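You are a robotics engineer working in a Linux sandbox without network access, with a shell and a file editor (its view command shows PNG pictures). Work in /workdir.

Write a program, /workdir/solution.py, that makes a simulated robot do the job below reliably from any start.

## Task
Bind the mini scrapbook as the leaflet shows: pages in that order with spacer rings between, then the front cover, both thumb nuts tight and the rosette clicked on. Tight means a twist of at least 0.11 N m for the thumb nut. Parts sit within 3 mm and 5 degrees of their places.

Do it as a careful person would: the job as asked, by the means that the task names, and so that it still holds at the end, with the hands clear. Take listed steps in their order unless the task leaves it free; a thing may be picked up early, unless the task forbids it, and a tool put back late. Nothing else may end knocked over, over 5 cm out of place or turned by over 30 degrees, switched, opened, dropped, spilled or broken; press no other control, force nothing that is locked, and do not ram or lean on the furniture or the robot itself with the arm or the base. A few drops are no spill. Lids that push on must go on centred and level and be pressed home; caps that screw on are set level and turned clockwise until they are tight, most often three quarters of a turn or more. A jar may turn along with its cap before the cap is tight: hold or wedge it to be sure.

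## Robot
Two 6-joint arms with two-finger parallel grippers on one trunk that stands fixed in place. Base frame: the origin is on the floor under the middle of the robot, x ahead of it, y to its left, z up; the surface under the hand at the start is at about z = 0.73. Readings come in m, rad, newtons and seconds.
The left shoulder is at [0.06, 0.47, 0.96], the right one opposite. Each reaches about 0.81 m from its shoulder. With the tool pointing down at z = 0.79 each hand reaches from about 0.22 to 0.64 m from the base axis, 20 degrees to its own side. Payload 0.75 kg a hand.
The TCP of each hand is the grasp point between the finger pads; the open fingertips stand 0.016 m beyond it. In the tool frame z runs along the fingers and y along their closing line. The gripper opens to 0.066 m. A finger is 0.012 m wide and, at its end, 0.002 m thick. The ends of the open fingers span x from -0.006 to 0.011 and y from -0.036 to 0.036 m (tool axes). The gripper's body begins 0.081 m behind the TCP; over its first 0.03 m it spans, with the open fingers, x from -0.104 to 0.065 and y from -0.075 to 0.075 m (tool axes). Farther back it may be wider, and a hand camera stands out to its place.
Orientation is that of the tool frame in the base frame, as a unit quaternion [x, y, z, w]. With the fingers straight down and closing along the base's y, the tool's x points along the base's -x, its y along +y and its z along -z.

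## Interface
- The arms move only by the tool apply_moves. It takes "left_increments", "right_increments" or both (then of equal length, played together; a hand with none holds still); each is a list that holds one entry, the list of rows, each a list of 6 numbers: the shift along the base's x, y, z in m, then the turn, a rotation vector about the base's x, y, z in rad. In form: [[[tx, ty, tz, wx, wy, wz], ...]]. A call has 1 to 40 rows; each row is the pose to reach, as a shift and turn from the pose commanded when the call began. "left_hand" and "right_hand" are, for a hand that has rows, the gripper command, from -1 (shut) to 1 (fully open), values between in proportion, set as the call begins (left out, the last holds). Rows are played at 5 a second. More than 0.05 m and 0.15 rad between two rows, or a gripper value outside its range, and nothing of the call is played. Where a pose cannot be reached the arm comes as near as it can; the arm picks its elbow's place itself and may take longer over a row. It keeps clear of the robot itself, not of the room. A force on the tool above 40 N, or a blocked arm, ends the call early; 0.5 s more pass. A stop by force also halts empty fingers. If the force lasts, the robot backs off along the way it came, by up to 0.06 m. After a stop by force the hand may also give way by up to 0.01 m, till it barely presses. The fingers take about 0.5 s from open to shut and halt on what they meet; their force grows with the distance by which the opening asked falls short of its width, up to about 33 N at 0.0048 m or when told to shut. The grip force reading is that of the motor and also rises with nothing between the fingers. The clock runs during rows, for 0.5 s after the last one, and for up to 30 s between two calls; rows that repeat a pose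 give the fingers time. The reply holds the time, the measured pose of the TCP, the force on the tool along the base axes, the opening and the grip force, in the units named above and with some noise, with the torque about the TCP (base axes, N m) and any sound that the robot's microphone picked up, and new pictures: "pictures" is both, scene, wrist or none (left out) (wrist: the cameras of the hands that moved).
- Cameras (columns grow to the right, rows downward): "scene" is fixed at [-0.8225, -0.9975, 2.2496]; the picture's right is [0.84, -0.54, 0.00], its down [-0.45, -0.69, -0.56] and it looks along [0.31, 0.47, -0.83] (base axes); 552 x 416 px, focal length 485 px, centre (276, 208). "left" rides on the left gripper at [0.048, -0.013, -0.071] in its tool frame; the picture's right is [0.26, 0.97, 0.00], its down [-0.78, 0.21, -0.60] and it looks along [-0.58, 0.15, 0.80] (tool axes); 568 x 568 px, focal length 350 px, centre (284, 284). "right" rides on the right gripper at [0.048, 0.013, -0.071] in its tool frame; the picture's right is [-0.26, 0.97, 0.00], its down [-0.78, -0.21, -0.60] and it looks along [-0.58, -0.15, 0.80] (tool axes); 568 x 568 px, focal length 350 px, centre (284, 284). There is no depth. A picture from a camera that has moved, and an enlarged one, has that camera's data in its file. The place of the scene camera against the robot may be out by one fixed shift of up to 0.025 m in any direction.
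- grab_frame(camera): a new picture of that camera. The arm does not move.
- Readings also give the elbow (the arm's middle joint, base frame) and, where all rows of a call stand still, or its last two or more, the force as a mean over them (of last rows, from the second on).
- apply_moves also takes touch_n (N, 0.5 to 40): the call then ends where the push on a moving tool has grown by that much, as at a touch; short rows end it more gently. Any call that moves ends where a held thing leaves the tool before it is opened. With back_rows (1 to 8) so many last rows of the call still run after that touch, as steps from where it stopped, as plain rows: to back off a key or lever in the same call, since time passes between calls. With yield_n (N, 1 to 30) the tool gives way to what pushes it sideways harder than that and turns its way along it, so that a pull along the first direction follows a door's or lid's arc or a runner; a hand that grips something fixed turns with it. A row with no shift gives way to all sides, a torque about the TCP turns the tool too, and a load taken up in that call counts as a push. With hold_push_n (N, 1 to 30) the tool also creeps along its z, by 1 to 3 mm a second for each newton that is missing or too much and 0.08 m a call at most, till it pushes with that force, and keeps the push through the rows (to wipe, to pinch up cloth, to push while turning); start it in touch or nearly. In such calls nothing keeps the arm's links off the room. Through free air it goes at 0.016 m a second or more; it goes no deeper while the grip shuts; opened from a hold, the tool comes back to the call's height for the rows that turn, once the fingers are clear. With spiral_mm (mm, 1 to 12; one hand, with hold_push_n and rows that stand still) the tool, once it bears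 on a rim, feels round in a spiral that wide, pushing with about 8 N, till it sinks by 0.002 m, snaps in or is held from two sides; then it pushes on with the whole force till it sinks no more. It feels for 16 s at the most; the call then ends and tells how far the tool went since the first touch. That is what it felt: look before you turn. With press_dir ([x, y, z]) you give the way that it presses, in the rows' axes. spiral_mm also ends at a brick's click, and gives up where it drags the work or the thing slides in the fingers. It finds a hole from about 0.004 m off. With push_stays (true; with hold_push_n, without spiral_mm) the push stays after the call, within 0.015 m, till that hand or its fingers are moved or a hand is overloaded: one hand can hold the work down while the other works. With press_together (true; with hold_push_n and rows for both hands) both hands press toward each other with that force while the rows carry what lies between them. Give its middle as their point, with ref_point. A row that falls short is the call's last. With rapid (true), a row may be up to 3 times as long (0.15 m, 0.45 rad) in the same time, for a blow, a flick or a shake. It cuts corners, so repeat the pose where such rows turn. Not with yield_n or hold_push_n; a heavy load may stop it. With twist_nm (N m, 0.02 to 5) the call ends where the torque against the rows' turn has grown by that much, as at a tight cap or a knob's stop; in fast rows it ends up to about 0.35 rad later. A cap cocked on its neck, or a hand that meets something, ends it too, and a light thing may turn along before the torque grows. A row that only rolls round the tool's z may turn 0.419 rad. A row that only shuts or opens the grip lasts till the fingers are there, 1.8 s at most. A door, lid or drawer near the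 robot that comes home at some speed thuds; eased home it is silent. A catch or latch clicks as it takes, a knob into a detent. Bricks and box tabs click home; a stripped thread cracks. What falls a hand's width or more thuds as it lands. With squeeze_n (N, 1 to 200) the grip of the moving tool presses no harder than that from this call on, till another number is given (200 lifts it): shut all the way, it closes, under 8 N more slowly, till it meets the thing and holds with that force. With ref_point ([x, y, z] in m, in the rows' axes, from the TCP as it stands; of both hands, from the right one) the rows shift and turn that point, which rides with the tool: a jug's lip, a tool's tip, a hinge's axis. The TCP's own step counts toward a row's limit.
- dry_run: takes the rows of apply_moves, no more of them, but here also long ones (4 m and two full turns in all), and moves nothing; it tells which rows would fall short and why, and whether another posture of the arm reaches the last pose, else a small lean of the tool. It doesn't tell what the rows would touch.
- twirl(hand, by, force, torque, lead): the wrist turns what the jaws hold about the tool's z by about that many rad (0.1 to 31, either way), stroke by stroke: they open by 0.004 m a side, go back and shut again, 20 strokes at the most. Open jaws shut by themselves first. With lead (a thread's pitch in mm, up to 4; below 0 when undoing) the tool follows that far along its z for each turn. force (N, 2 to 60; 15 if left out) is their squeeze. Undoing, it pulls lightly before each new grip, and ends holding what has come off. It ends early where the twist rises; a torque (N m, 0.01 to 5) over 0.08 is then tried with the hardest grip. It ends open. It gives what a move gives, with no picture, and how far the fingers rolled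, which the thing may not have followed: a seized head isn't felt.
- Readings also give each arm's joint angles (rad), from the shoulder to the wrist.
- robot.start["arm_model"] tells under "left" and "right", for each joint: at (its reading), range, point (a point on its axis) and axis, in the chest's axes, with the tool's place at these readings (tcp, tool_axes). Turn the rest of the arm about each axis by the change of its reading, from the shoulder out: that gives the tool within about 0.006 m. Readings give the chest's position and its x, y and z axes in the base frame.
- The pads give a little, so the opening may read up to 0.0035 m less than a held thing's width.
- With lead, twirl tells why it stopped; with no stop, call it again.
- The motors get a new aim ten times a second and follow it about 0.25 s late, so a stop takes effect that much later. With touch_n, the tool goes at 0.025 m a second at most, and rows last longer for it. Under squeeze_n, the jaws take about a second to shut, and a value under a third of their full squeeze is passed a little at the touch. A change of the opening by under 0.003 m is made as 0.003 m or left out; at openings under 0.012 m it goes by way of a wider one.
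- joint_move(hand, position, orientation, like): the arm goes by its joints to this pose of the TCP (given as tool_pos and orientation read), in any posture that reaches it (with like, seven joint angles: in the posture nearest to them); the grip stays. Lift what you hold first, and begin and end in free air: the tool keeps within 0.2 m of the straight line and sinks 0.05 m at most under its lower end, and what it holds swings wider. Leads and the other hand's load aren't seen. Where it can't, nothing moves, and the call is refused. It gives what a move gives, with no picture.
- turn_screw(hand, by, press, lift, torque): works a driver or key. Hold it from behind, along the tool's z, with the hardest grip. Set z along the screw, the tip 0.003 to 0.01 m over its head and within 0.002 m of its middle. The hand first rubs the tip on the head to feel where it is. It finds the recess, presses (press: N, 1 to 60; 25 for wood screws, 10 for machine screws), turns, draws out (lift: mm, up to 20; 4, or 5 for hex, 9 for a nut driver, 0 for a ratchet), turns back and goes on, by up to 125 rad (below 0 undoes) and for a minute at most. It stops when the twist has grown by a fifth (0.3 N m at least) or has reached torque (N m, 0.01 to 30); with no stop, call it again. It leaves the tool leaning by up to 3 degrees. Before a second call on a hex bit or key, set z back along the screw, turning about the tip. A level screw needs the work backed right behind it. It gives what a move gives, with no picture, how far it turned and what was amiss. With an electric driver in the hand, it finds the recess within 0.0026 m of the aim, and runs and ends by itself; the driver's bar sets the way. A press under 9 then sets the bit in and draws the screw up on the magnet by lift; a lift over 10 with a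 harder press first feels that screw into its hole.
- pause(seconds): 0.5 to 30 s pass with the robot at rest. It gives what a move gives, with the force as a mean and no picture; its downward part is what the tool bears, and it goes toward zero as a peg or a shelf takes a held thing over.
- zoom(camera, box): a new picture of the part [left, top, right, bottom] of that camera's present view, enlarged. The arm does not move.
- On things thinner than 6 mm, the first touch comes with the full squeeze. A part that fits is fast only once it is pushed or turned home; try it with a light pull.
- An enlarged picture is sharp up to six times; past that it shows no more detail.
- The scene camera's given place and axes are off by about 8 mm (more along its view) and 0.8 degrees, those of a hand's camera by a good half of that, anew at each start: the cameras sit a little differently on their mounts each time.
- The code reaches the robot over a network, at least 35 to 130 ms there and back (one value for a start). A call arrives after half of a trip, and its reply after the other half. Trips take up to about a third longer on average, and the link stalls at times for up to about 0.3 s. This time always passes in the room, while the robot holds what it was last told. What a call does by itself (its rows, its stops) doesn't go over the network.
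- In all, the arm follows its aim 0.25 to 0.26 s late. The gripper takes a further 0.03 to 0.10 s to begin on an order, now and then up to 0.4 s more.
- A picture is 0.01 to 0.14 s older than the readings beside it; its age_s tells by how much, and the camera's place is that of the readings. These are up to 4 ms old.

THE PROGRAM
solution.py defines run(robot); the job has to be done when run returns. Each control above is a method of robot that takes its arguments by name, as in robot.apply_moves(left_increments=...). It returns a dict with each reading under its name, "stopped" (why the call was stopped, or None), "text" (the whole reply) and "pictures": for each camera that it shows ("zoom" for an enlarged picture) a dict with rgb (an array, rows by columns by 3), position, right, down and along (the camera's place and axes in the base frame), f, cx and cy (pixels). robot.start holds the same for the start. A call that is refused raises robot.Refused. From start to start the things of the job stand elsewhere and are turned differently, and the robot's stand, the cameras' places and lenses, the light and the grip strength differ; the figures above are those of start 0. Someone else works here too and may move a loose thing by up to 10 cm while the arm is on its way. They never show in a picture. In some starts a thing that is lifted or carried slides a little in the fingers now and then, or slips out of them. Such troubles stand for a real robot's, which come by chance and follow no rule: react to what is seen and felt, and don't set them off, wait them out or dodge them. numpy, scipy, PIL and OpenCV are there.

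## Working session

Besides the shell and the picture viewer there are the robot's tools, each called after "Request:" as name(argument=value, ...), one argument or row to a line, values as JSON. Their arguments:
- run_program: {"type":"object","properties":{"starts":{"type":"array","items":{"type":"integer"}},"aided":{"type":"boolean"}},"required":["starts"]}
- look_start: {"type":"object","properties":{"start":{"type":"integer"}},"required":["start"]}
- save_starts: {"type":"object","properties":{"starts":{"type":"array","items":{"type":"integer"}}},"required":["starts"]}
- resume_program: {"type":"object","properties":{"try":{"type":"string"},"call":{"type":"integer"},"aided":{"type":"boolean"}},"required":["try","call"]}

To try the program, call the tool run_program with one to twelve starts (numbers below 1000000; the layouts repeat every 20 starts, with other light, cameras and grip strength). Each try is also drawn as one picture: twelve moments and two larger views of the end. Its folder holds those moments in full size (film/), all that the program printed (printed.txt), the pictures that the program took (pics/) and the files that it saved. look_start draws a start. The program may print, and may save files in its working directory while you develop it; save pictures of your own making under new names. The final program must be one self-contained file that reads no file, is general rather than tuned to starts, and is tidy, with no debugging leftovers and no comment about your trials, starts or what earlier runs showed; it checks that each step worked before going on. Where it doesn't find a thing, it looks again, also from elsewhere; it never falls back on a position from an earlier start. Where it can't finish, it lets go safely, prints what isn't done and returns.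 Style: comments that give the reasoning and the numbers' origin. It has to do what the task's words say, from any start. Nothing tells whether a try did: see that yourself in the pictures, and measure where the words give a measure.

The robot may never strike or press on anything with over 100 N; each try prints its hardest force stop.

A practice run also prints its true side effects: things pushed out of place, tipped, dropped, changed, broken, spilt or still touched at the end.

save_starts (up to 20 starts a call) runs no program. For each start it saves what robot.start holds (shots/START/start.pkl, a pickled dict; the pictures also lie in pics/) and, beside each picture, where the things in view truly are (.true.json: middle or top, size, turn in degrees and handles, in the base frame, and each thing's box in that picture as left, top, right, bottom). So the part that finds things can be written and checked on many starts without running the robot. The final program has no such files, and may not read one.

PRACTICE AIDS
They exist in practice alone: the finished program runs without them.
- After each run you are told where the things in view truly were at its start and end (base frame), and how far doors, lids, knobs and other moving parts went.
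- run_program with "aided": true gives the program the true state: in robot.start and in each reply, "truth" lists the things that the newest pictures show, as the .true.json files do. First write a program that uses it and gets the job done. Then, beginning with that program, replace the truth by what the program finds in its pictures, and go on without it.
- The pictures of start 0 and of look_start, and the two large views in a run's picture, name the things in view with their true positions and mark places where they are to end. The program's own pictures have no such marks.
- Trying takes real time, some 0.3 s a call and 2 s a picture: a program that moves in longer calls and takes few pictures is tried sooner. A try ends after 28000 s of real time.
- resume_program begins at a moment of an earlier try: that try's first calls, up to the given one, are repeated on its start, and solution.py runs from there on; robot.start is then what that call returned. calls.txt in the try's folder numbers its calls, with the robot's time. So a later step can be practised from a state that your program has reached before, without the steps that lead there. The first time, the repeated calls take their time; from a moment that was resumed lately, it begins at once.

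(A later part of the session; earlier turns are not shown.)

```bash
cd /workdir && cat src/a_geom.py src/b_vision.py
```

```text
from itertools import product

import cv2
import numpy as np
from scipy.ndimage import gaussian_filter1d
from scipy.spatial.transform import Rotation

# ---------------------------------------------------------------------------
# Rigid motions. Poses are 4 x 4 matrices; a twist is (shift, rotation vector).
# ---------------------------------------------------------------------------
MM = 0.001
EX, EY, EZ = np.eye(3)


def rot(vector):
    return cv2.Rodrigues(np.asarray(vector, float))[0]


def rotvec(matrix):
    return Rotation.from_matrix(matrix).as_rotvec()


def pose(shift=(0, 0, 0), turn=np.eye(3)):
    result = np.eye(4)
    result[:3, :3], result[:3, 3] = turn, shift
    return result


def inv(frame):
    return pose(-frame[:3, :3].T @ frame[:3, 3], frame[:3, :3].T)


def apply(frame, points):
    return points @ frame[:3, :3].T + frame[:3, 3]


def from_twist(twist):
    return pose(twist[:3], rot(twist[3:]))


def to_twist(frame):
    return np.r_[frame[:3, 3], rotvec(frame[:3, :3])]


def adjoint(frame):
    """Carries a twist out of the given frame into its parent."""
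    turn = frame[:3, :3]
    return np.block([[turn, np.cross(frame[:3, 3], turn.T).T], [np.zeros((3, 3)), turn]])


def flat_pose(x, y, z=0.0, yaw=0.0):
    return pose((x, y, z), rot(yaw * EZ))


def yaw_of(frame):
    return np.arctan2(frame[1, 0], frame[0, 0])


def tilt_of(frame):
    return np.arccos(np.clip(frame[2, 2], -1, 1))


def raised(frame, height):
    return pose(height * EZ) @ frame


def norm(vector):
    return float(np.linalg.norm(vector))


def level(frame):
    return flat_pose(*frame[:3, 3], yaw_of(frame))


def leaning(azimuth, lean):
    """Tool axes with a level closing line and the fingers leaning toward the azimuth."""
    return rot(azimuth * EZ) @ rot(-lean * EY) @ np.diag([-1.0, 1.0, -1.0])


# ---------------------------------------------------------------------------
# The kit. Everything is told in the mat's frame: origin at the middle of its top,
# y along its length, z up. Sizes were measured in pictures of the kit.
# ---------------------------------------------------------------------------
MAT_HEIGHT = 0.748
MAT_HALF = np.array([0.153, 0.389])
MAT_THICKNESS = 0.018
GRID = 0.025
JIG = np.array([0.045, -0.005, 0.0])
SHEET_HALF_WIDTH, SHEET, RING = 0.029, 0.003, 0.006
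HOLES = np.array([[-0.019, 0.056, 0.0], [0.019, 0.056, 0.0]])
POST_RADIUS, POST_TOP = 0.0025, 0.060
STUD, STUD_RADIUS, STUD_HEIGHT = np.array([0.0, -0.048, SHEET]), 0.0022, 0.004
SHEET_STANDS = [(x, y) for y in (-0.2, 0.19) for x in (-0.1, 0.0, 0.1)]
RING_STANDS = [(x, y) for y in (-0.32, 0.32) for x in (-0.1, -0.05, 0.0, 0.05, 0.1)]
SHEET_STAND_HEIGHT, RING_STAND_HEIGHT = 0.007, 0.006

# The leaflet's order, from the back cover up.
PAGE_ORDER = ("pink", "yellow", "green", "blue", "purple")
SHEET_COLOURS = PAGE_ORDER + ("teal",)

# Hues as (log R/G, log B/G) against the grey mat, which cancels light and colour cast.
HUES = {
    "wood": (0.19, -0.29), "yellow": (0.19, -0.80), "blue": (-0.29, 0.28),
    "teal": (-0.39, -0.06), "pink": (0.42, 0.04), "purple": (0.27, 0.37),
    "green": (-0.28, -0.41), "red": (0.69, -0.01),
}


def hue_filter(colour):
    """RGB weights that give 0 on anything grey, shadows included, and 1 on this colour."""
    rgb = np.exp([HUES[colour][0], 0.0, HUES[colour][1]])
    weights = (rgb - rgb.mean()) / rgb.max()
    return weights / (weights @ weights)


BRIGHTNESS = np.full(3, 0.5)
ANY_CHANGE = np.zeros(3)
FILTERS = {colour: hue_filter(colour) for colour in HUES}

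# One sample of an edge: its middle, its extent, the way out of the body, the RGB
# weights that fall across it, how far it is trusted, and whether it is a thin dark line.
EDGE = np.dtype([("at", float, 3), ("along", float, 3), ("out", float, 3),
                 ("filter", float, 3), ("trust", float), ("line", bool)])


def edge_samples(at, along, out, weights=ANY_CHANGE, trust=1.0, line=False):
    samples = np.zeros(len(at), EDGE)
    for field, value in zip(EDGE.names, (at, along, out, weights, trust, line)):
        samples[field] = value
    return samples


def segment(start, end, out, weights=ANY_CHANGE, step=0.005, **more):
    start, end = np.asarray(start, float), np.asarray(end, float)
    count = max(1, round(norm(end - start) / step))
    share = 0.04 + 0.92 * (np.arange(count) + 0.5) / count
    return edge_samples(start + np.outer(share, end - start), 0.9 * (end - start) / count,
                        out, weights, **more)


def circle(centre, radius, weights=ANY_CHANGE, count=24, **more):
    angle = (np.arange(count) + 0.5) * 2 * np.pi / count
    out = np.c_[np.cos(angle), np.sin(angle), np.zeros(count)]
    return edge_samples(centre + radius * out, np.cross(EZ, out) * 2.5 * radius / count,
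                        out, weights, **more)


def facing(samples, eye):
    return ((eye - samples["at"]) * samples["out"]).sum(1) > 0


def near_side(samples, eye):
    return samples[facing(samples, eye)]


def far_side(samples, eye):
    return samples[~facing(samples, eye)]


def rectangle(low, high, height, weights):
    (x0, y0), (x1, y1) = low[:2], high[:2]
    corners = np.array([[x0, y0, height], [x1, y0, height], [x1, y1, height], [x0, y1, height]])
    return np.concatenate([segment(corners[i], corners[(i + 1) % 4], out, weights)
                           for i, out in enumerate((-EY, EX, EY, -EX))])


def top_rim(samples, eye):
    """A rim that faces the camera only borders the body's own side, so it counts less."""
    samples["trust"][facing(samples, eye)] = 0.3
    return samples


def flanks(foot, radius, height, eye, step=0.002):
    """The two outlines of an upright cylinder."""
    toward = (eye - foot) * [1, 1, 0]
    distance = max(norm(toward), 1.01 * radius)
    toward, share = toward / distance, radius / distance
    outs = [share * toward + side * np.sqrt(1 - share ** 2) * np.cross(EZ, toward)
            for side in (-1, 1)]
    return np.concatenate([segment(foot + radius * out, foot + radius * out + height * EZ,
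                                   out, step=step) for out in outs])


def pin(top, radius, length, eye):
    """A post's or the stud's end, whose chamfer takes 1 mm off the radius."""
    return np.concatenate([flanks(top - length * EZ, radius, length - 1.5 * MM, eye, 1.2 * MM),
                           circle(top, radius - MM, count=12)])


def box(centre, half_x, half_y, bottom, top):
    x, y = centre[:2]
    return np.array([(x - half_x, y - half_y, bottom), (x + half_x, y + half_y, top)])


class Thing:
    """A body with its origin at the middle of its underside; no place means not known."""
    boxes = ()
    roughness = 0.8 * MM    # how far its outline strays from the model's
    shows_depth = True      # whether its edges tell its height and tilt
    proof = 0.6             # share of its edges that a fit must find; absent things get 0.25

    def __init__(self, name, colour, place=None):
        self.name, self.colour, self.place = name, colour, place
        self.filter = FILTERS[colour]

    def corners(self, place):
        return apply(place, np.array([*product(*self.boxes[0].T)]))

    def distance(self, points):
        """From each of the points, which are given in the mat's frame."""
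        local = apply(inv(self.place), points)
        return np.min([np.linalg.norm(np.maximum(low - local, local - high).clip(0), axis=-1)
                       for low, high in self.boxes], axis=0)


class Mat(Thing):
    """The mat with its grid, the jig's four blocks and the stands."""

    def __init__(self):
        super().__init__("mat", "wood", np.eye(4))
        self.blocks = [box(JIG + way * np.array(at), *half, 0, 0.009) for way in (-1, 1) for at, half in
                       (((0.0345, 0, 0), (0.0045, 0.0106)), ((0, 0.073, 0), (0.0234, 0.0045)))]
        self.boxes = (self.blocks + [box(at, 0.004, 0.004, 0, RING_STAND_HEIGHT) for at in RING_STANDS]
                      + [box((x, y + bar), 0.02, 0.004, 0, SHEET_STAND_HEIGHT)
                         for x, y in SHEET_STANDS for bar in (-0.0275, 0.037)])
        faint = dict(step=0.0125, trust=0.7, line=True)
        self.grid = np.concatenate(
            [segment((x, -0.4, 0), (x, 0.4, 0), EX, **faint) for x in GRID * np.arange(-5, 6)]
            + [segment((-0.16, y, 0), (0.16, y, 0), EY, **faint) for y in GRID * np.arange(-15, 16)])

    def edges(self, eye):
        parts = [self.grid]
        for low, high in self.blocks:
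            parts += [far_side(rectangle(low, high, high[2], self.filter), eye),
                      near_side(rectangle(low, high, 0.0, self.filter), eye)]
        return np.concatenate(parts)


class BackCover(Thing):
    """Lies loose in the jig, with about 1 mm of play, and bears the two posts."""

    def __init__(self):
        super().__init__("back cover", "teal", pose(JIG))
        self.boxes = [box((0, 0), 0.0285, 0.0672, 0, SHEET)]
        self.boxes += [box(hole, 0.001, 0.001, 0, POST_TOP - MM) for hole in HOLES]

    def edges(self, eye):
        return np.concatenate([pin(hole + POST_TOP * EZ, POST_RADIUS, 0.018, eye) for hole in HOLES])


class Part(Thing):
    """A thing to be put on the book: its `key` point goes over a pin's tip, `lead_in` above
    its seat, and once it has sunk by `entry` it is surely on the pin."""
    carrier, slot, lead_in = None, None, None
    entry = 5 * MM
    hover = 0.022   # from how high over the tip the camera sees the pin past it
    give = 4.5 * MM     # by how much the opening may read under its width
    ends = (0.0,)   # the turns that its footprint does not tell apart
    catches = False     # whether it takes hold of its pin
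    slant = np.radians(8)   # the most that it may seem to tilt on its seat

    def assign(self, carrier, slot, tip):
        self.carrier, self.slot, self.lead_in = carrier, pose(slot), tip - slot[2]
        return self

    @property
    def seat(self):
        return self.carrier.place @ self.slot

    def grasp(self, place, sign, lean, slide=0.0):
        """The tool's pose for taking it at that place, and the point between the pads.

        The jaws are level, and their tips end `depth` under its lower side, or on the mat.
        The tips are 10 mm wide and lie 3.5 mm off the tool's axis.
        """
        point, azimuth = self.hold(sign)
        point = point + slide * EY
        low = apply(place, point) - abs(place[2, 0]) * self.width / 2 * EZ
        depth = min(self.depth, low[2] + 0.5 * MM)
        pad = np.array([3.5 * MM, 0, 16 * MM - (depth - 6.5 * MM * np.sin(lean)) / np.cos(lean)])
        return pose(low, leaning(yaw_of(place) + azimuth, lean)) @ pose(-pad), point

    def askew(self, held, sign):
        """Whether it sits so badly in the jaws that it has to be taken anew."""
        return False


class Sheet(Part):
    """A page or the front cover: 3 mm board with two holes; a page bears a photo 6 mm high."""
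    turns = np.radians(np.arange(0, 360, 6))
    width, opening, squeeze = 2 * SHEET_HALF_WIDTH, 0.066, 20
    key, depth = HOLES.mean(0), 5 * MM
    slant = np.radians(2)   # with one end on a block of the jig it tilts by 2.7 degrees
    proof = 0.73    # the long edges alone, which fit anywhere along them, give two thirds

    def __init__(self, colour):
        self.is_cover = colour == "teal"
        super().__init__("front cover" if self.is_cover else colour + " page", colour)
        if self.is_cover:
            self.boxes, self.ends = [box((0, 0), SHEET_HALF_WIDTH, 0.0675, 0, SHEET)], (0.0, np.pi)
        else:
            self.boxes = [box((0, 0.005), SHEET_HALF_WIDTH, 0.0625, 0, SHEET),
                          box((0, -0.0255), 0.02, 0.026, SHEET, SHEET + RING)]

    def hold(self, sign):
        """Edge to edge near the holes, and for the right hand just clear of the jig's blocks."""
        return np.array([0, 0.05 if sign > 0 else 0.034, SHEET / 2]), -sign * np.pi / 2

    def askew(self, held, sign):
        return abs(held[1, 2]) > np.radians(4) or abs(apply(inv(held), PAD) - self.hold(sign)[0])[1] > 8 * MM

    def edges(self, eye):
        parts = [top_rim(rectangle(*self.boxes[0], SHEET, self.filter), eye)]
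        parts += [circle(hole + SHEET * EZ, 0.0032, count=12) for hole in HOLES]
        if self.is_cover:
            parts.append(pin(STUD + STUD_HEIGHT * EZ, STUD_RADIUS, STUD_HEIGHT, eye))
        return np.concatenate(parts)

    def footprint(self, points):
        """Weights for its colour in a plan view: plain round the holes, none around it."""
        low, high = self.boxes[0][:, :2]
        outside = np.maximum(low - points, points - high).max(-1)
        picture = (np.abs(points[..., 0]) < 0.02) & (np.abs(points[..., 1] + 0.025 * (not self.is_cover)) < 0.03)
        inner = ((outside < 0) & ~picture) * (1.0 + (points[..., 1] > 0.045))
        outer = (outside > 0) & (outside < 0.012)
        return inner / inner.sum() - outer / outer.sum()


class Disc(Part):
    """A short upright cylinder with a hole, whose side runs from `foot` to `top`."""
    turns = (0.0,)
    key = np.zeros(3)
    proof = 0.7     # one that lies a few mm nearer along the line of sight gives two thirds

    def __init__(self, name, colour, place=None):
        super().__init__(name, colour, place)
        self.width = 2 * self.radius
        self.opening = self.width + 0.02
        self.boxes = [box((0, 0), 0.7 * self.radius, 0.7 * self.radius, self.foot, self.top - 0.2 * MM)]

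    def hold(self, sign):
        return (self.foot + self.top) / 2 * EZ, 0.0

    def edges(self, eye):
        return np.concatenate([
            circle(self.top * EZ, self.radius), circle(self.top * EZ, self.bore, count=12),
            flanks(self.foot * EZ, self.radius, self.top - self.foot, eye),
            near_side(circle(self.foot * EZ, self.radius, trust=0.3), eye)])

    def footprint(self, points):
        away = np.linalg.norm(points, axis=-1) - self.radius
        inner, outer = away < -MM, (away > 4 * MM) & (away < 9 * MM)
        return inner / inner.sum() - 0.7 * outer / outer.sum()


class Ring(Disc):
    radius, foot, top, bore = 0.0075, 0.0, RING, 0.003
    depth, squeeze = 5 * MM, 30

    def __init__(self, place):
        super().__init__("spacer ring", "wood", place)


class Nut(Disc):
    """A 16-sided brass nut on a collar 3 mm high."""
    radius, foot, top, bore = 0.0089, 0.003, 0.011, 0.0027
    pitch, travel = 0.0008, 0.0048
    give = 3.3 * MM     # the collar reads 4.5 mm less than the flats
    depth, squeeze, entry, catches = 5 * MM, 30, 3.5 * MM, True

    def __init__(self):
        super().__init__("thumb nut", "yellow")
        self.stance = None          # the arm's joints with the open jaws round it
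        self.droop = np.zeros(3)    # how far from their aim the pads come to turn it
        self.drift = np.zeros(3)    # how their aim must move for each flat, for them not to

    @property
    def waist(self):
        """Where the pads turn it; their lowest corner then clears the cover by 3 mm."""
        return apply(self.seat, 8.5 * MM * EZ)


class Rosette(Disc):
    """A soft rose on a brass socket; its ragged outline averages to a circle 12 mm up."""
    radius, foot, top = 0.0145, 0.006, 0.014
    depth, entry, hover, catches = 7 * MM, 3 * MM, 0.034, True
    # Under 8 N the jaws close slowly, so it does not squirt out of them; it squashes to 21 mm.
    squeeze, give = 5, 0.011
    clamp = 0.022   # the opening for a firm grip that cannot crush it
    roughness, shows_depth, proof = 6 * MM, False, Thing.proof

    def __init__(self):
        super().__init__("rosette", "red")
        self.width, self.opening = 0.0265, 0.042

    def edges(self, eye):
        return circle(0.012 * EZ, self.radius, 2 * self.filter, 48)   # it is a dark red


class Stud(Thing):
    """The brass stud on the front cover that takes the rosette."""

    def __init__(self):
        super().__init__("stud", "yellow")
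        self.boxes = [box((0, 0), MM, MM, 0, STUD_HEIGHT - MM)]

    def edges(self, eye):
        shaded = 3 * self.filter    # the hand's shadow leaves a third of the light
        return np.concatenate([far_side(circle(2.8 * MM * EZ, STUD_RADIUS, shaded), eye),
                               near_side(circle(0 * EZ, STUD_RADIUS, shaded), eye),
                               flanks(0 * EZ, STUD_RADIUS, 2.5 * MM, eye, 1.2 * MM)])


def visible_edges(things, eye, others=()):
    """The things' edge samples in the mat's frame, less those that any body hides."""
    parts = []
    for thing in things:
        samples = thing.edges(apply(inv(thing.place), eye))
        samples["at"] = apply(thing.place, samples["at"])
        for field in ("along", "out"):
            samples[field] = samples[field] @ thing.place[:3, :3].T
        parts.append(samples)
    samples = np.concatenate(parts)
    # Grid lines are so faint that they need 4 mm of clear mat around them.
    margin = np.where(samples["line"], 0.004, -0.0002)[:, None]
    seen = np.ones(len(samples), bool)
    for thing in (*things, *others):
        local = inv(thing.place)
        start = apply(local, samples["at"])
        ray = apply(local, eye) - start + 1e-9
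        for low, high in thing.boxes:
            one, two = (low - margin - start) / ray, (high + margin - start) / ray
            enter, leave = np.minimum(one, two).max(1), np.maximum(one, two).min(1)
            seen &= ~((enter < leave) & (leave > 1e-3) & (enter < 1))
    return samples[seen]


# ---------------------------------------------------------------------------
# Pictures
# ---------------------------------------------------------------------------
def sample(image, pixels):
    """Bilinear values at pixels of any shape (OpenCV wants a map under 32768 wide)."""
    flat = pixels.reshape(-1, 2).astype(np.float32)
    padded = np.vstack([flat, np.zeros((1000 - len(flat) % 1000, 2), np.float32)])
    values = cv2.remap(image, padded.reshape(-1, 1000, 2), None, cv2.INTER_LINEAR)
    depth = image.shape[2:]
    return values.reshape(-1, *depth)[:len(flat)].reshape(*pixels.shape[:-1], *depth)


def mat_colour(rgb):
    """The commonest colour of a picture of the bluish grey mat, whatever the camera's cast.

    Bluer pixels count more: enough to outvote the table and the leaflet, not a blue page.
    """
    pixels = cv2.blur(rgb, (3, 3))[::3, ::3].reshape(-1, 3) + 1.0
    pixels = pixels[pixels.sum(1) >= pixels.sum(1).mean() / 2]     # the fingers are black
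    hue = np.log(pixels[:, [0, 2]] / pixels[:, [1]])
    counts, reds, blues = np.histogram2d(*hue.T, bins=120, range=[[-0.6, 0.6]] * 2,
                                         weights=(pixels[:, 2] / pixels[:, 0]) ** 4)
    i, j = np.unravel_index(cv2.GaussianBlur(counts, (0, 0), 1.5).argmax(), counts.shape)
    near = np.abs(hue - [reds[i:i + 2].mean(), blues[j:j + 2].mean()]).max(1) < 0.03
    return np.median(pixels[near] if near.any() else pixels, 0)


class View:
    """A picture, with its colours told against the mat's."""

    def __init__(self, picture, grey):
        self.rgb = picture["rgb"]
        self.focal = picture["f"]
        self.centre = np.array([picture["cx"], picture["cy"]]) - 0.5
        self.size = np.array(self.rgb.shape[1::-1])
        self.image = (self.rgb / grey).astype(np.float32)
        self.fingers = np.zeros(self.rgb.shape[:2], np.float32)

    def hide(self, corners):
        """Marks the outline of a convex body, given in the camera's frame, as finger."""
        hull = cv2.convexHull(self.project(corners).clip(-30000, 30000).astype(np.int32))
        cv2.fillConvexPoly(self.fingers, hull, 1.0)

    def project(self, points):
        """Pixels of points in the camera's frame; those behind it land far outside."""
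        return points[..., :2] / np.maximum(points[..., 2:], 1e-4) * self.focal + self.centre

    def inside(self, pixels, border=0):
        return ((pixels > border) & (pixels < self.size - 1 - border)).all(-1)

    def mask(self, colour):
        logs = np.log(cv2.GaussianBlur(self.image, (0, 0), 1) + 0.01)
        hue, wanted = logs[..., [0, 2]] - logs[..., [1]], np.array(HUES[colour])
        strength = hue @ wanted / (wanted @ wanted)
        off = np.linalg.norm(hue - strength[..., None] * wanted, axis=-1)
        return ((strength > 0.45) & (strength < 1.6) & (off < 0.09)
                & (logs.max(2) > -1.0)).astype(np.float32)

    def plan(self, image, camera, points):
        """The image's values at points of the mat's frame."""
        return sample(image, self.project(apply(inv(camera), points)).clip(-9, 9999))

    def match(self, samples, to_camera, reach):
        """Searches across each edge sample, `reach` pixels either way, for its step.

        Gives the places found, the normals in the picture and the strengths (0: none).
        """
        def pixels(offset):
            return self.project(apply(to_camera, samples["at"] + offset))

        middle = pixels(0)
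        along = pixels(samples["along"] / 2) - pixels(-samples["along"] / 2)
        normal = along[:, ::-1] * [1, -1] / (np.linalg.norm(along, axis=1)[:, None] + 1e-9)
        normal *= np.sign(((pixels(samples["out"] * 1e-4) - middle) * normal).sum(1))[:, None]
        across = np.arange(-reach - 4, reach + 4.01, 0.5)
        lengthwise = np.linspace(-0.45, 0.45, 7)
        profile = sample(self.image, middle[:, None, None]
                         + across[:, None, None] * normal[:, None, None]
                         + lengthwise[:, None] * along[:, None, None]).mean(2)
        # Both responses are scaled to about 1 on a clean edge or line.
        response = -6 * gaussian_filter1d((profile * samples["filter"][:, None]).sum(2), 1.6, order=1)
        light = profile.mean(2).clip(0.05)
        valley = 240 * gaussian_filter1d(light, 2.4, order=2) / light.mean(1, keepdims=True).clip(0.2)
        coloured = np.abs(profile / light[..., None] - 1).max((1, 2)) > 0.1
        valley[coloured | (np.abs(valley).max(1) > 2.5)] = 0
        # Where the ground may have any colour, any change counts; logarithms even out the shade.
        change = gaussian_filter1d(np.log(profile + 0.12), 1.8, axis=1, order=1)
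        change = 9 * np.linalg.norm(change - 0.5 * change.mean(2, keepdims=True), axis=2)
        response = np.where(samples["filter"].any(1)[:, None], response, change)
        response = np.where(samples["line"][:, None], valley, response)
        before, here, after = response[:, 7:-9], response[:, 8:-8], response[:, 9:-7]
        score = np.minimum(here, 1) * np.exp(-0.85 * (across[8:-8] / reach) ** 2)
        score[(here <= before) | (here < after) | (here < 0.12)] = 0
        best = np.arange(len(samples)), score.argmax(1)
        bend = np.minimum(before[best] - 2 * here[best] + after[best], -1e-9)
        offset = across[8:-8][best[1]] + (0.25 * (before[best] - after[best]) / bend).clip(-0.5, 0.5)
        return middle + offset[:, None] * normal, normal, np.where(score[best] > 0, here[best], 0)


class Fit:
    """Fits a body's pose in the camera's frame to the edges in a view.

    `edges(eye)` gives the body's edge samples in its own frame. The columns of `spread`
    are the twists, in that frame, by which the guess may be off (one deviation each).
    `support` is the share of the edges in view that were found where the fit puts them.
    """

    def __init__(self, view, edges, guess, spread, reaches, start=(0, 0)):
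        amount = np.r_[start, np.zeros(4)]
        self.pose, self.support, self.count = guess @ from_twist(spread @ amount), 0.0, 0
        self.information = np.zeros((6, 6))
        for reach in reaches:
            samples = edges(inv(self.pose)[:3, 3])
            pixels = view.project(apply(self.pose, samples["at"]))
            usable = view.inside(pixels, 6) & (sample(view.fingers, pixels.clip(-9, 9999)) < 0.01)
            if reach > 6:
                usable &= ~samples["line"]
            samples = samples[usable]
            if len(samples) < 6:
                return
            found, normal, strength = view.match(samples, self.pose, reach)
            weight = samples["trust"] * np.minimum(strength / 0.6, 1) / 0.5 ** 2
            for scale in (0.4, 0.3, 0.2, 0.15, 0.15):
                points = apply(self.pose, samples["at"])
                miss = ((view.project(points) - found) * normal).sum(1)
                slope = np.c_[normal, -(normal * points[:, :2]).sum(1) / points[:, 2]]
                slope = (slope * view.focal / points[:, 2:]) @ self.pose[:3, :3]
                jacobian = np.c_[slope, np.cross(samples["at"], slope)]
                weighted = jacobian.T * weight / (1 + (miss / (scale * reach)) ** 2)
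                self.information = weighted @ jacobian
                amount -= np.linalg.solve(
                    spread.T @ self.information @ spread + np.eye(len(amount)),
                    spread.T @ weighted @ miss + amount)
                self.pose = guess @ from_twist(spread @ amount)
            good = (strength > 0) & (np.abs(miss) < 0.35 * reach)
            firm = samples["trust"] * ~samples["line"]
            self.support, self.count = firm @ good / max(firm.sum(), 1), int(good.sum())
```

```bash
cd /workdir && cat src/c_find.py src/e_job.py src/z_run.py
```

```text
def plan_points(low, high, height, step):
    """A level grid of points; rows run along x and columns along y."""
    xs, ys = (np.arange(a, b, step) for a, b in zip(low, high))
    return np.stack(np.meshgrid(xs, ys, [height], indexing="ij"), -1)[:, :, 0]


def blob_response(mask, size, border, step):
    """1 where the mask fills a box of that size and none of the border round it."""
    inner, outer = (2 * np.round(np.array(box)[::-1] / step / 2).astype(int) + 1
                    for box in (size, np.add(size, 2 * border)))
    within, around = (cv2.boxFilter(mask, -1, tuple(box), normalize=False) for box in (inner, outer))
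    return within / inner.prod() - (around - within) / (outer.prod() - inner.prod())


def find_mat(view, camera):
    """The mat's pose in the frame that `camera` is given in, good to about 5 mm.

    Slides the pattern of the stands and the jig over a plan view of the picture.
    """
    step = 0.003
    points = plan_points((0.0, -0.8), (0.9, 0.8), MAT_HEIGHT + 0.008, step)
    sheets = {colour: blob_response(view.plan(view.mask(colour), camera, points),
                                    (0.058, 0.128), 0.018, step) for colour in SHEET_COLOURS}
    any_sheet = np.max(list(sheets.values()), 0)
    rings = blob_response(view.plan(view.mask("wood"), camera, points), (0.018, 0.018), 0.009, step)
    pattern = ([(any_sheet, stand) for stand in SHEET_STANDS] + [(sheets["teal"], JIG[:2])]
               + [(0.3 * rings, stand) for stand in RING_STANDS])
    best = -np.inf, None
    for yaw in np.radians(np.arange(-20, 21, 2)):
        score = 0
        for response, (x, y) in pattern:
            rows, columns, _ = rot(yaw * EZ) @ (x, y, 0) / step
            score += cv2.warpAffine(response, np.array([[1, 0, -columns], [0, 1, -rows]]),
                                    response.shape[::-1])
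        if score.max() > best[0]:
            x, y, _ = points.reshape(-1, 3)[score.argmax()]
            best = score.max(), flat_pose(x, y, MAT_HEIGHT, yaw)
    return best[1]


def sheets_on_stands(view, camera):
    """The places of the sheets that this view shows lying on stands, by their colours."""
    masks = {colour: view.mask(colour) for colour in SHEET_COLOURS}
    places = {}
    for x, y in SHEET_STANDS:
        points = plan_points((x - 0.025, y - 0.05), (x + 0.025, y + 0.06), 0.01, 0.002)
        shares = {colour: view.plan(mask, camera, points).mean() for colour, mask in masks.items()}
        colour = max(shares, key=shares.get)
        if shares[colour] > 0.2:
            places[colour] = flat_pose(x, y, SHEET_STAND_HEIGHT)
    return places


def likely_places(view, camera, thing):
    """Level poses at which the thing's colour and footprint show, the likeliest first."""
    step, height = thing.width / 20 + 0.5 * MM, thing.boxes[0][:, 2].mean()
    points = plan_points(-MAT_HALF - 0.03, MAT_HALF + 0.03, height, step)
    seen = view.plan(view.mask(thing.colour), camera, points)
    half = step * int((np.abs(thing.boxes[0]).max() + 0.025) / step)
    around = plan_points((-half, -half), (half + step / 2,) * 2, 0.0, step)
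    best, turns = np.zeros(seen.shape), np.zeros(seen.shape)
    for turn in thing.turns:
        response = cv2.filter2D(seen, -1, thing.footprint((around @ rot(turn * EZ))[..., :2]))
        turns[response > best] = turn
        best = np.maximum(best, response)
    size = 2 * int(thing.width / step / 2) + 1
    peaks = (best > 0.2) & (best == cv2.dilate(best, np.ones((size, size))))
    return [flat_pose(*points[peaks][index, :2], 0.0, turns[peaks][index])
            for index in np.argsort(-best[peaks])]


STARTS = sorted(((i, j) for i in range(-2, 3) for j in range(-2, 3)), key=norm)[:21]


def locate(view, camera, thing, others, doubt):
    """Fits a thing near its place, and gives the pose and the share of its edges found.

    The columns of `doubt` are twists in the thing's frame, one deviation each. A wide
    search would latch on to other edges, so narrow ones start out along the first two.
    """
    scale = view.focal / norm(apply(thing.place, thing.boxes[0].mean(0)) - camera[:3, 3])
    last = max(3, scale * thing.roughness)
    first = max(0.8 * scale * norm(doubt[:3, 0]), 1.5 * last)
    reaches = np.geomspace(first, last, 3 + int(np.log(first / last) / 0.5))
    best = -1, thing.place
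    for start in STARTS:
        fit = Fit(view, lambda eye: visible_edges([thing], eye, others), inv(camera),
                  adjoint(thing.place) @ doubt, reaches, start)
        support = fit.support * min(fit.count / 16, 1)
        if support > best[0] + 0.03:
            best = support, camera @ fit.pose @ thing.place
        if support > 0.85:
            break
    return best[::-1]


def doubts(shifts, turns):
    """Independent deviations along and about the three axes, from mm and degrees."""
    return np.diag(np.r_[np.multiply(shifts, MM), np.radians(turns)])


def lying(thing, height, tilt):
    """The doubts about a thing that lies somewhere near a guess."""
    height, tilt = np.multiply((height, tilt), thing.shows_depth)
    return doubts((2.5, 2.5, height), (tilt, tilt, 3))


# ---------------------------------------------------------------------------
# The job
# ---------------------------------------------------------------------------
APPROACH = 0.03     # moves end this far above a goal, since they may be 10 mm off
LEEWAY = 0.04       # rad that a joint should have left for steering and pressing
TIGHT = 0.11        # N m, as the task has it

# The robot's own platform in its base frame, as it shows in the pictures.
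PLATFORM = Thing("platform", "wood")
PLATFORM.boxes = [np.array([(-1, -1, 0), (0.19, 1, 0.835)])]

# Where to aim, in mm outward and sideways, at one try after another. A hand that meets
# something is pushed outward, so it begins a little inward.
TRIES = MM * np.array([(-0.3, 0, 0), (-0.3, 0, 0), (-1.1, 0, 0), (0.6, 0, 0),
                       (-0.3, 0.8, 0), (-0.3, -0.8, 0), (-1.8, 0, 0), (1.3, 0, 0)])


class Unfinished(Exception):
    """A step could not be done."""


class Bench:
    """The two arms, what they know of the kit, and their ways of looking and moving."""

    def __init__(self, robot):
        self.robot = robot
        self.left, self.right = Arm(robot, "left"), Arm(robot, "right")
        self.arms = self.right, self.left
        self.mat, self.back = Mat(), BackCover()
        self.sheets = [Sheet(colour) for colour in SHEET_COLOURS]
        self.rings = [Ring(flat_pose(x, y, RING_STAND_HEIGHT)) for x, y in RING_STANDS]
        self.nuts, self.rosette, self.stud = [Nut(), Nut()], Rosette(), Stud()
        self.undone = [*self.sheets, *self.rings, *self.nuts, self.rosette]

    def things(self, but=None):
        things = (self.mat, self.back, *self.sheets, *self.rings, *self.nuts, self.rosette)
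        return [thing for thing in things if thing.place is not None and thing is not but]

    def other(self, arm):
        return self.left if arm is self.right else self.right

    def nearest(self, point):
        return min(self.arms, key=lambda arm: norm(point - arm.shoulder))

    def room(self, arm, tool, width, but):
        """The least distance from the hand to the platform or any thing but one."""
        points = apply(tool, hand_points(width))
        PLATFORM.place = arm.calibration.base
        return min(thing.distance(points).min() for thing in (PLATFORM, *self.things(but)))

    def over(self, arm, point, azimuth, lean=0.0, slack=0.0):
        """The tool at a point, leaning at least as asked and as far as the reach needs."""
        while lean < MAX_LEAN and not arm.reaches(pose(point, leaning(azimuth, lean)), slack):
            lean += 0.02
        return pose(point, leaning(azimuth, lean))

    def travel(self, arm, goal, height=TRAVEL, **options):
        """Up, across and down, once the other arm is out of the way."""
        if not self.other(arm).parked:
            self.park(self.other(arm))
        return arm.move(*self.arch(arm.aim, goal, height), **options)

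    @staticmethod
    def arch(start, goal, height):
        if norm((start - goal)[:3, 3] * (1, 1, 0)) < 0.015:
            height = min(height, max(start[2, 3], goal[2, 3] + 0.015))
        return [raised(end, height - end[2, 3]) for end in (start, goal) if end[2, 3] < height] + [goal]

    def park(self, arm):
        """Over the arm's own end of the table, well clear of the other's work."""
        goal = arm.calibration.base @ pose((0.33, 0.36 * arm.sign, MAT_HEIGHT + 0.17),
                                           leaning(-0.4 * arm.sign, 0.0))
        for _ in range(3):
            if arm.move(*self.arch(arm.aim, goal, TRAVEL), step=0.045, rest=0):
                break
        arm.parked = True

    def find_kit(self, arm):
        """Looks for the mat from above until the sheets on this side are seen with it."""
        for x, y in ((0.30, 0.2), (0.36, 0.2), (0.26, 0.28), (0.30, 0.12), (0.40, 0.28), (0.24, 0.15)):
            self.travel(arm, pose((x, y * arm.sign, 0.23), leaning(0.0, 0.0)), step=0.045, rest=2)
            arm.grey = None
            view = arm.picture()
            if not arm.calibration.looks:
                fingers = arm.fit_fingers([arm.lens, view])
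                if fingers.support < 0.8:
                    continue
                arm.calibration.learn(None, fingers)
            mat = find_mat(view, raised(arm.camera, MAT_HEIGHT))
            places = sheets_on_stands(view, inv(mat) @ raised(arm.camera, MAT_HEIGHT))
            sheets = [sheet for sheet in self.sheets
                      if sheet.colour in places and places[sheet.colour][1, 3] * arm.sign > 0]
            if len(sheets) >= 2:
                for sheet in sheets:
                    sheet.place = places[sheet.colour]
                arm.calibration.nominal_base = inv(mat)
                fit = arm.fit_mat(view, self.things())
                if fit.support > 0.5:
                    arm.calibration.learn(arm.angles, fit)
                    return
                arm.calibration.nominal_base = pose(-MAT_HEIGHT * EZ)
        raise Unfinished("the kit was not found")

    def survey(self, arm):
        """Learns the arm's errors from the kit, seen from postures like those of the work."""
        for x, y, z, turn, lean in ((-0.04, 0.12, 0.17, 0, 0), (-0.10, 0.22, 0.09, 40, 0),
                                    (-0.10, 0.30, 0.07, 0, 15), (0.05, 0.29, 0.08, -40, 25),
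                                    (0.04, 0.20, 0.09, 0, 10), (-0.07, 0.03, 0.10, 0, 0),
                                    (0.01, 0.03, 0.11, -35, 25), (0.01, 0.03, 0.11, 25, 25)):
            point = np.array([x, y * arm.sign, z])
            azimuth = arm.bearing(point) + np.radians(turn) * arm.sign
            self.travel(arm, self.over(arm, point, azimuth, np.radians(lean)), z, step=0.045, rest=2)
            fit = arm.fit_mat(arm.picture(), self.things())
            if fit.support > 0.5 and fit.count > 60:
                arm.calibration.learn(arm.angles, fit)
        if len(arm.calibration.looks) < 6:
            raise Unfinished(f"the {arm.side} hand's camera does not make out the mat")

    def see(self, arm, view, thing, guess, doubt):
        """Takes up the thing's place if the view shows it near the guess."""
        known, thing.place = thing.place, guess
        place, support = locate(view, arm.camera, thing, self.things(but=thing), doubt)
        trace('see %s %.2f' % (thing.name, support), to_twist(inv(guess) @ place)[:3], tilt_of(place), arm)
        thing.place = place if support > thing.proof else known
        return support > thing.proof

    def see_posts(self, arm, view):
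        """The back cover shifts in the jig's play as things go on."""
        return self.see(arm, view, self.back, pose(JIG), doubts((1.2, 1.2, 0.2), (0.1, 0.1, 0.8)))

    def resting(self, thing, place, eye):
        """Slides a place along the line of sight on to the highest top that would bear it."""
        tops = [(other.place[2, 3] + high[2], other) for other in self.things(but=thing)
                if isinstance(other, Sheet) for _, high in other.boxes]
        for height, other in sorted(tops, key=lambda top: -top[0]):
            point = place[:3, 3] + (eye - place[:3, 3]) * height / eye[2]
            if other.distance(point) < MM:
                return pose(point, place[:3, :3])
        return place

    def search(self, thing):
        """Looks over the whole mat for a part, beginning where it was last known to be."""
        last = np.array([-0.075, 0, 0]) if thing.place is None else thing.place[:3, 3]
        thing.place = None
        spots = [np.array([x, y, 0.0]) for x in (-0.06, 0.08) for y in (-0.3, -0.15, 0.0, 0.15, 0.3)]
        spots.sort(key=lambda spot: norm(spot - last))
        for turn, spot in product((0, 0.9), [last * (1, 1, 0)] + spots):
            arm = self.nearest(spot) if not turn or abs(spot[1]) > 0.1 else self.other(self.nearest(spot))
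            azimuth = arm.bearing(spot) - turn * arm.sign * (abs(spot[1]) > 0.1)
            point = spot + rot(azimuth * EZ) @ (-0.02, 0, 0.16)
            self.travel(arm, self.over(arm, point, azimuth), step=0.045, rest=2, width=OPENING)
            if self.recognise(arm, thing):
                return
        raise Unfinished(f"the {thing.name} is nowhere to be seen")

    def recognise(self, arm, thing):
        """Tries the patches of the thing's colour in view for its shape, enlarged."""
        twins = [other for other in self.things() if other.name == thing.name]
        guesses = [self.resting(thing, place, arm.camera[:3, 3])
                   for place in likely_places(arm.picture(), arm.camera, thing)]
        guesses = [guess for guess in guesses if not any(
            other.distance(apply(guess, 3 * MM * EZ)) < 5 * MM for other in twins)]
        guesses.sort(key=lambda guess: self.mat.distance(guess[:3, 3]) < 5 * MM)
        for guess in guesses[:5]:
            view = arm.picture(thing.corners(guess))
            for end, lift in product(thing.ends, (0, 6 * MM)):      # on the mat, or on a stand
                eye = arm.camera[:3, 3]
                lifted = pose((eye - guess[:3, 3]) * lift / eye[2]) @ guess @ flat_pose(0, 0, 0, end)
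                if self.see(arm, view, thing, lifted, lying(thing, 2, 4)):
                    if all(other.distance(apply(thing.place, 3 * MM * EZ)) > 3 * MM for other in twins):
                        return True
                    thing.place = None
        return False


    def prepare(self):
        for arm in self.arms:
            arm.take_over()
        for arm in self.arms:
            self.find_kit(arm)
            self.survey(arm)

    def layers(self):
        """The sheets and rings in the leaflet's order; gives every part its seat."""
        # Of the two ways to share the posts, the one whose longer reach is shorter.
        holes = min((HOLES, HOLES[::-1]), key=lambda holes: max(
            norm(JIG + hole - arm.shoulder) for arm, hole in zip(self.arms, holes)))
        layers, height, rings = [], SHEET, sorted(self.rings, key=lambda ring: ring.place[0, 3])
        for sheet in self.sheets:
            first = self.nearest(sheet.place[:3, 3]) if sheet.place is not None else self.right
            layers.append(sheet.assign(self.back, height * EZ, POST_TOP))
            height += SHEET
            if not sheet.is_cover:
                for arm in (first, self.other(first)):
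                    ring = next(ring for ring in rings if ring not in layers
                                and self.nearest(ring.place[:3, 3]) is arm)
                    layers.append(ring.assign(self.back, holes[self.arms.index(arm)] + height * EZ, POST_TOP))
                height += RING
        for nut, hole in zip(self.nuts, HOLES[::-1]):
            nut.assign(self.back, hole + height * EZ, POST_TOP)
        self.rosette.assign(self.stud, 0 * EZ, STUD_HEIGHT)
        return layers

    def bind(self):
        """Does the steps in their order, and strikes each part off the list once it is checked."""
        self.prepare()
        for part in self.layers():
            self.stack(part)
            self.undone.remove(part)
        for nut in self.nuts:
            self.run_down(nut)
        self.square()
        for nut in self.nuts:
            self.screw(nut)
            self.undone.remove(nut)
        self.click(self.rosette)
        self.undone.remove(self.rosette)

    def withdraw(self):
        """Lets go of whatever is still held, and takes both hands away from the book."""
        for arm in self.arms:
            if arm.holding and arm.tool[2, 3] > TRAVEL - APPROACH / 2:
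                self.put_down(arm)
            if not arm.parked:
                arm.set_width(max(arm.width, min(arm.width + 0.012, OPENING)))
        for arm in sorted(self.arms, key=lambda arm: arm.parked):
            self.park(arm)


def run(robot):
    job = Job(robot)
    try:
        job.bind()
        print("The scrapbook is bound.")
    except (Unfinished, robot.Refused) as reason:
        print(f"Stopped: {reason}. Not done: {', '.join(part.name for part in job.undone)}.")
    job.withdraw()
```

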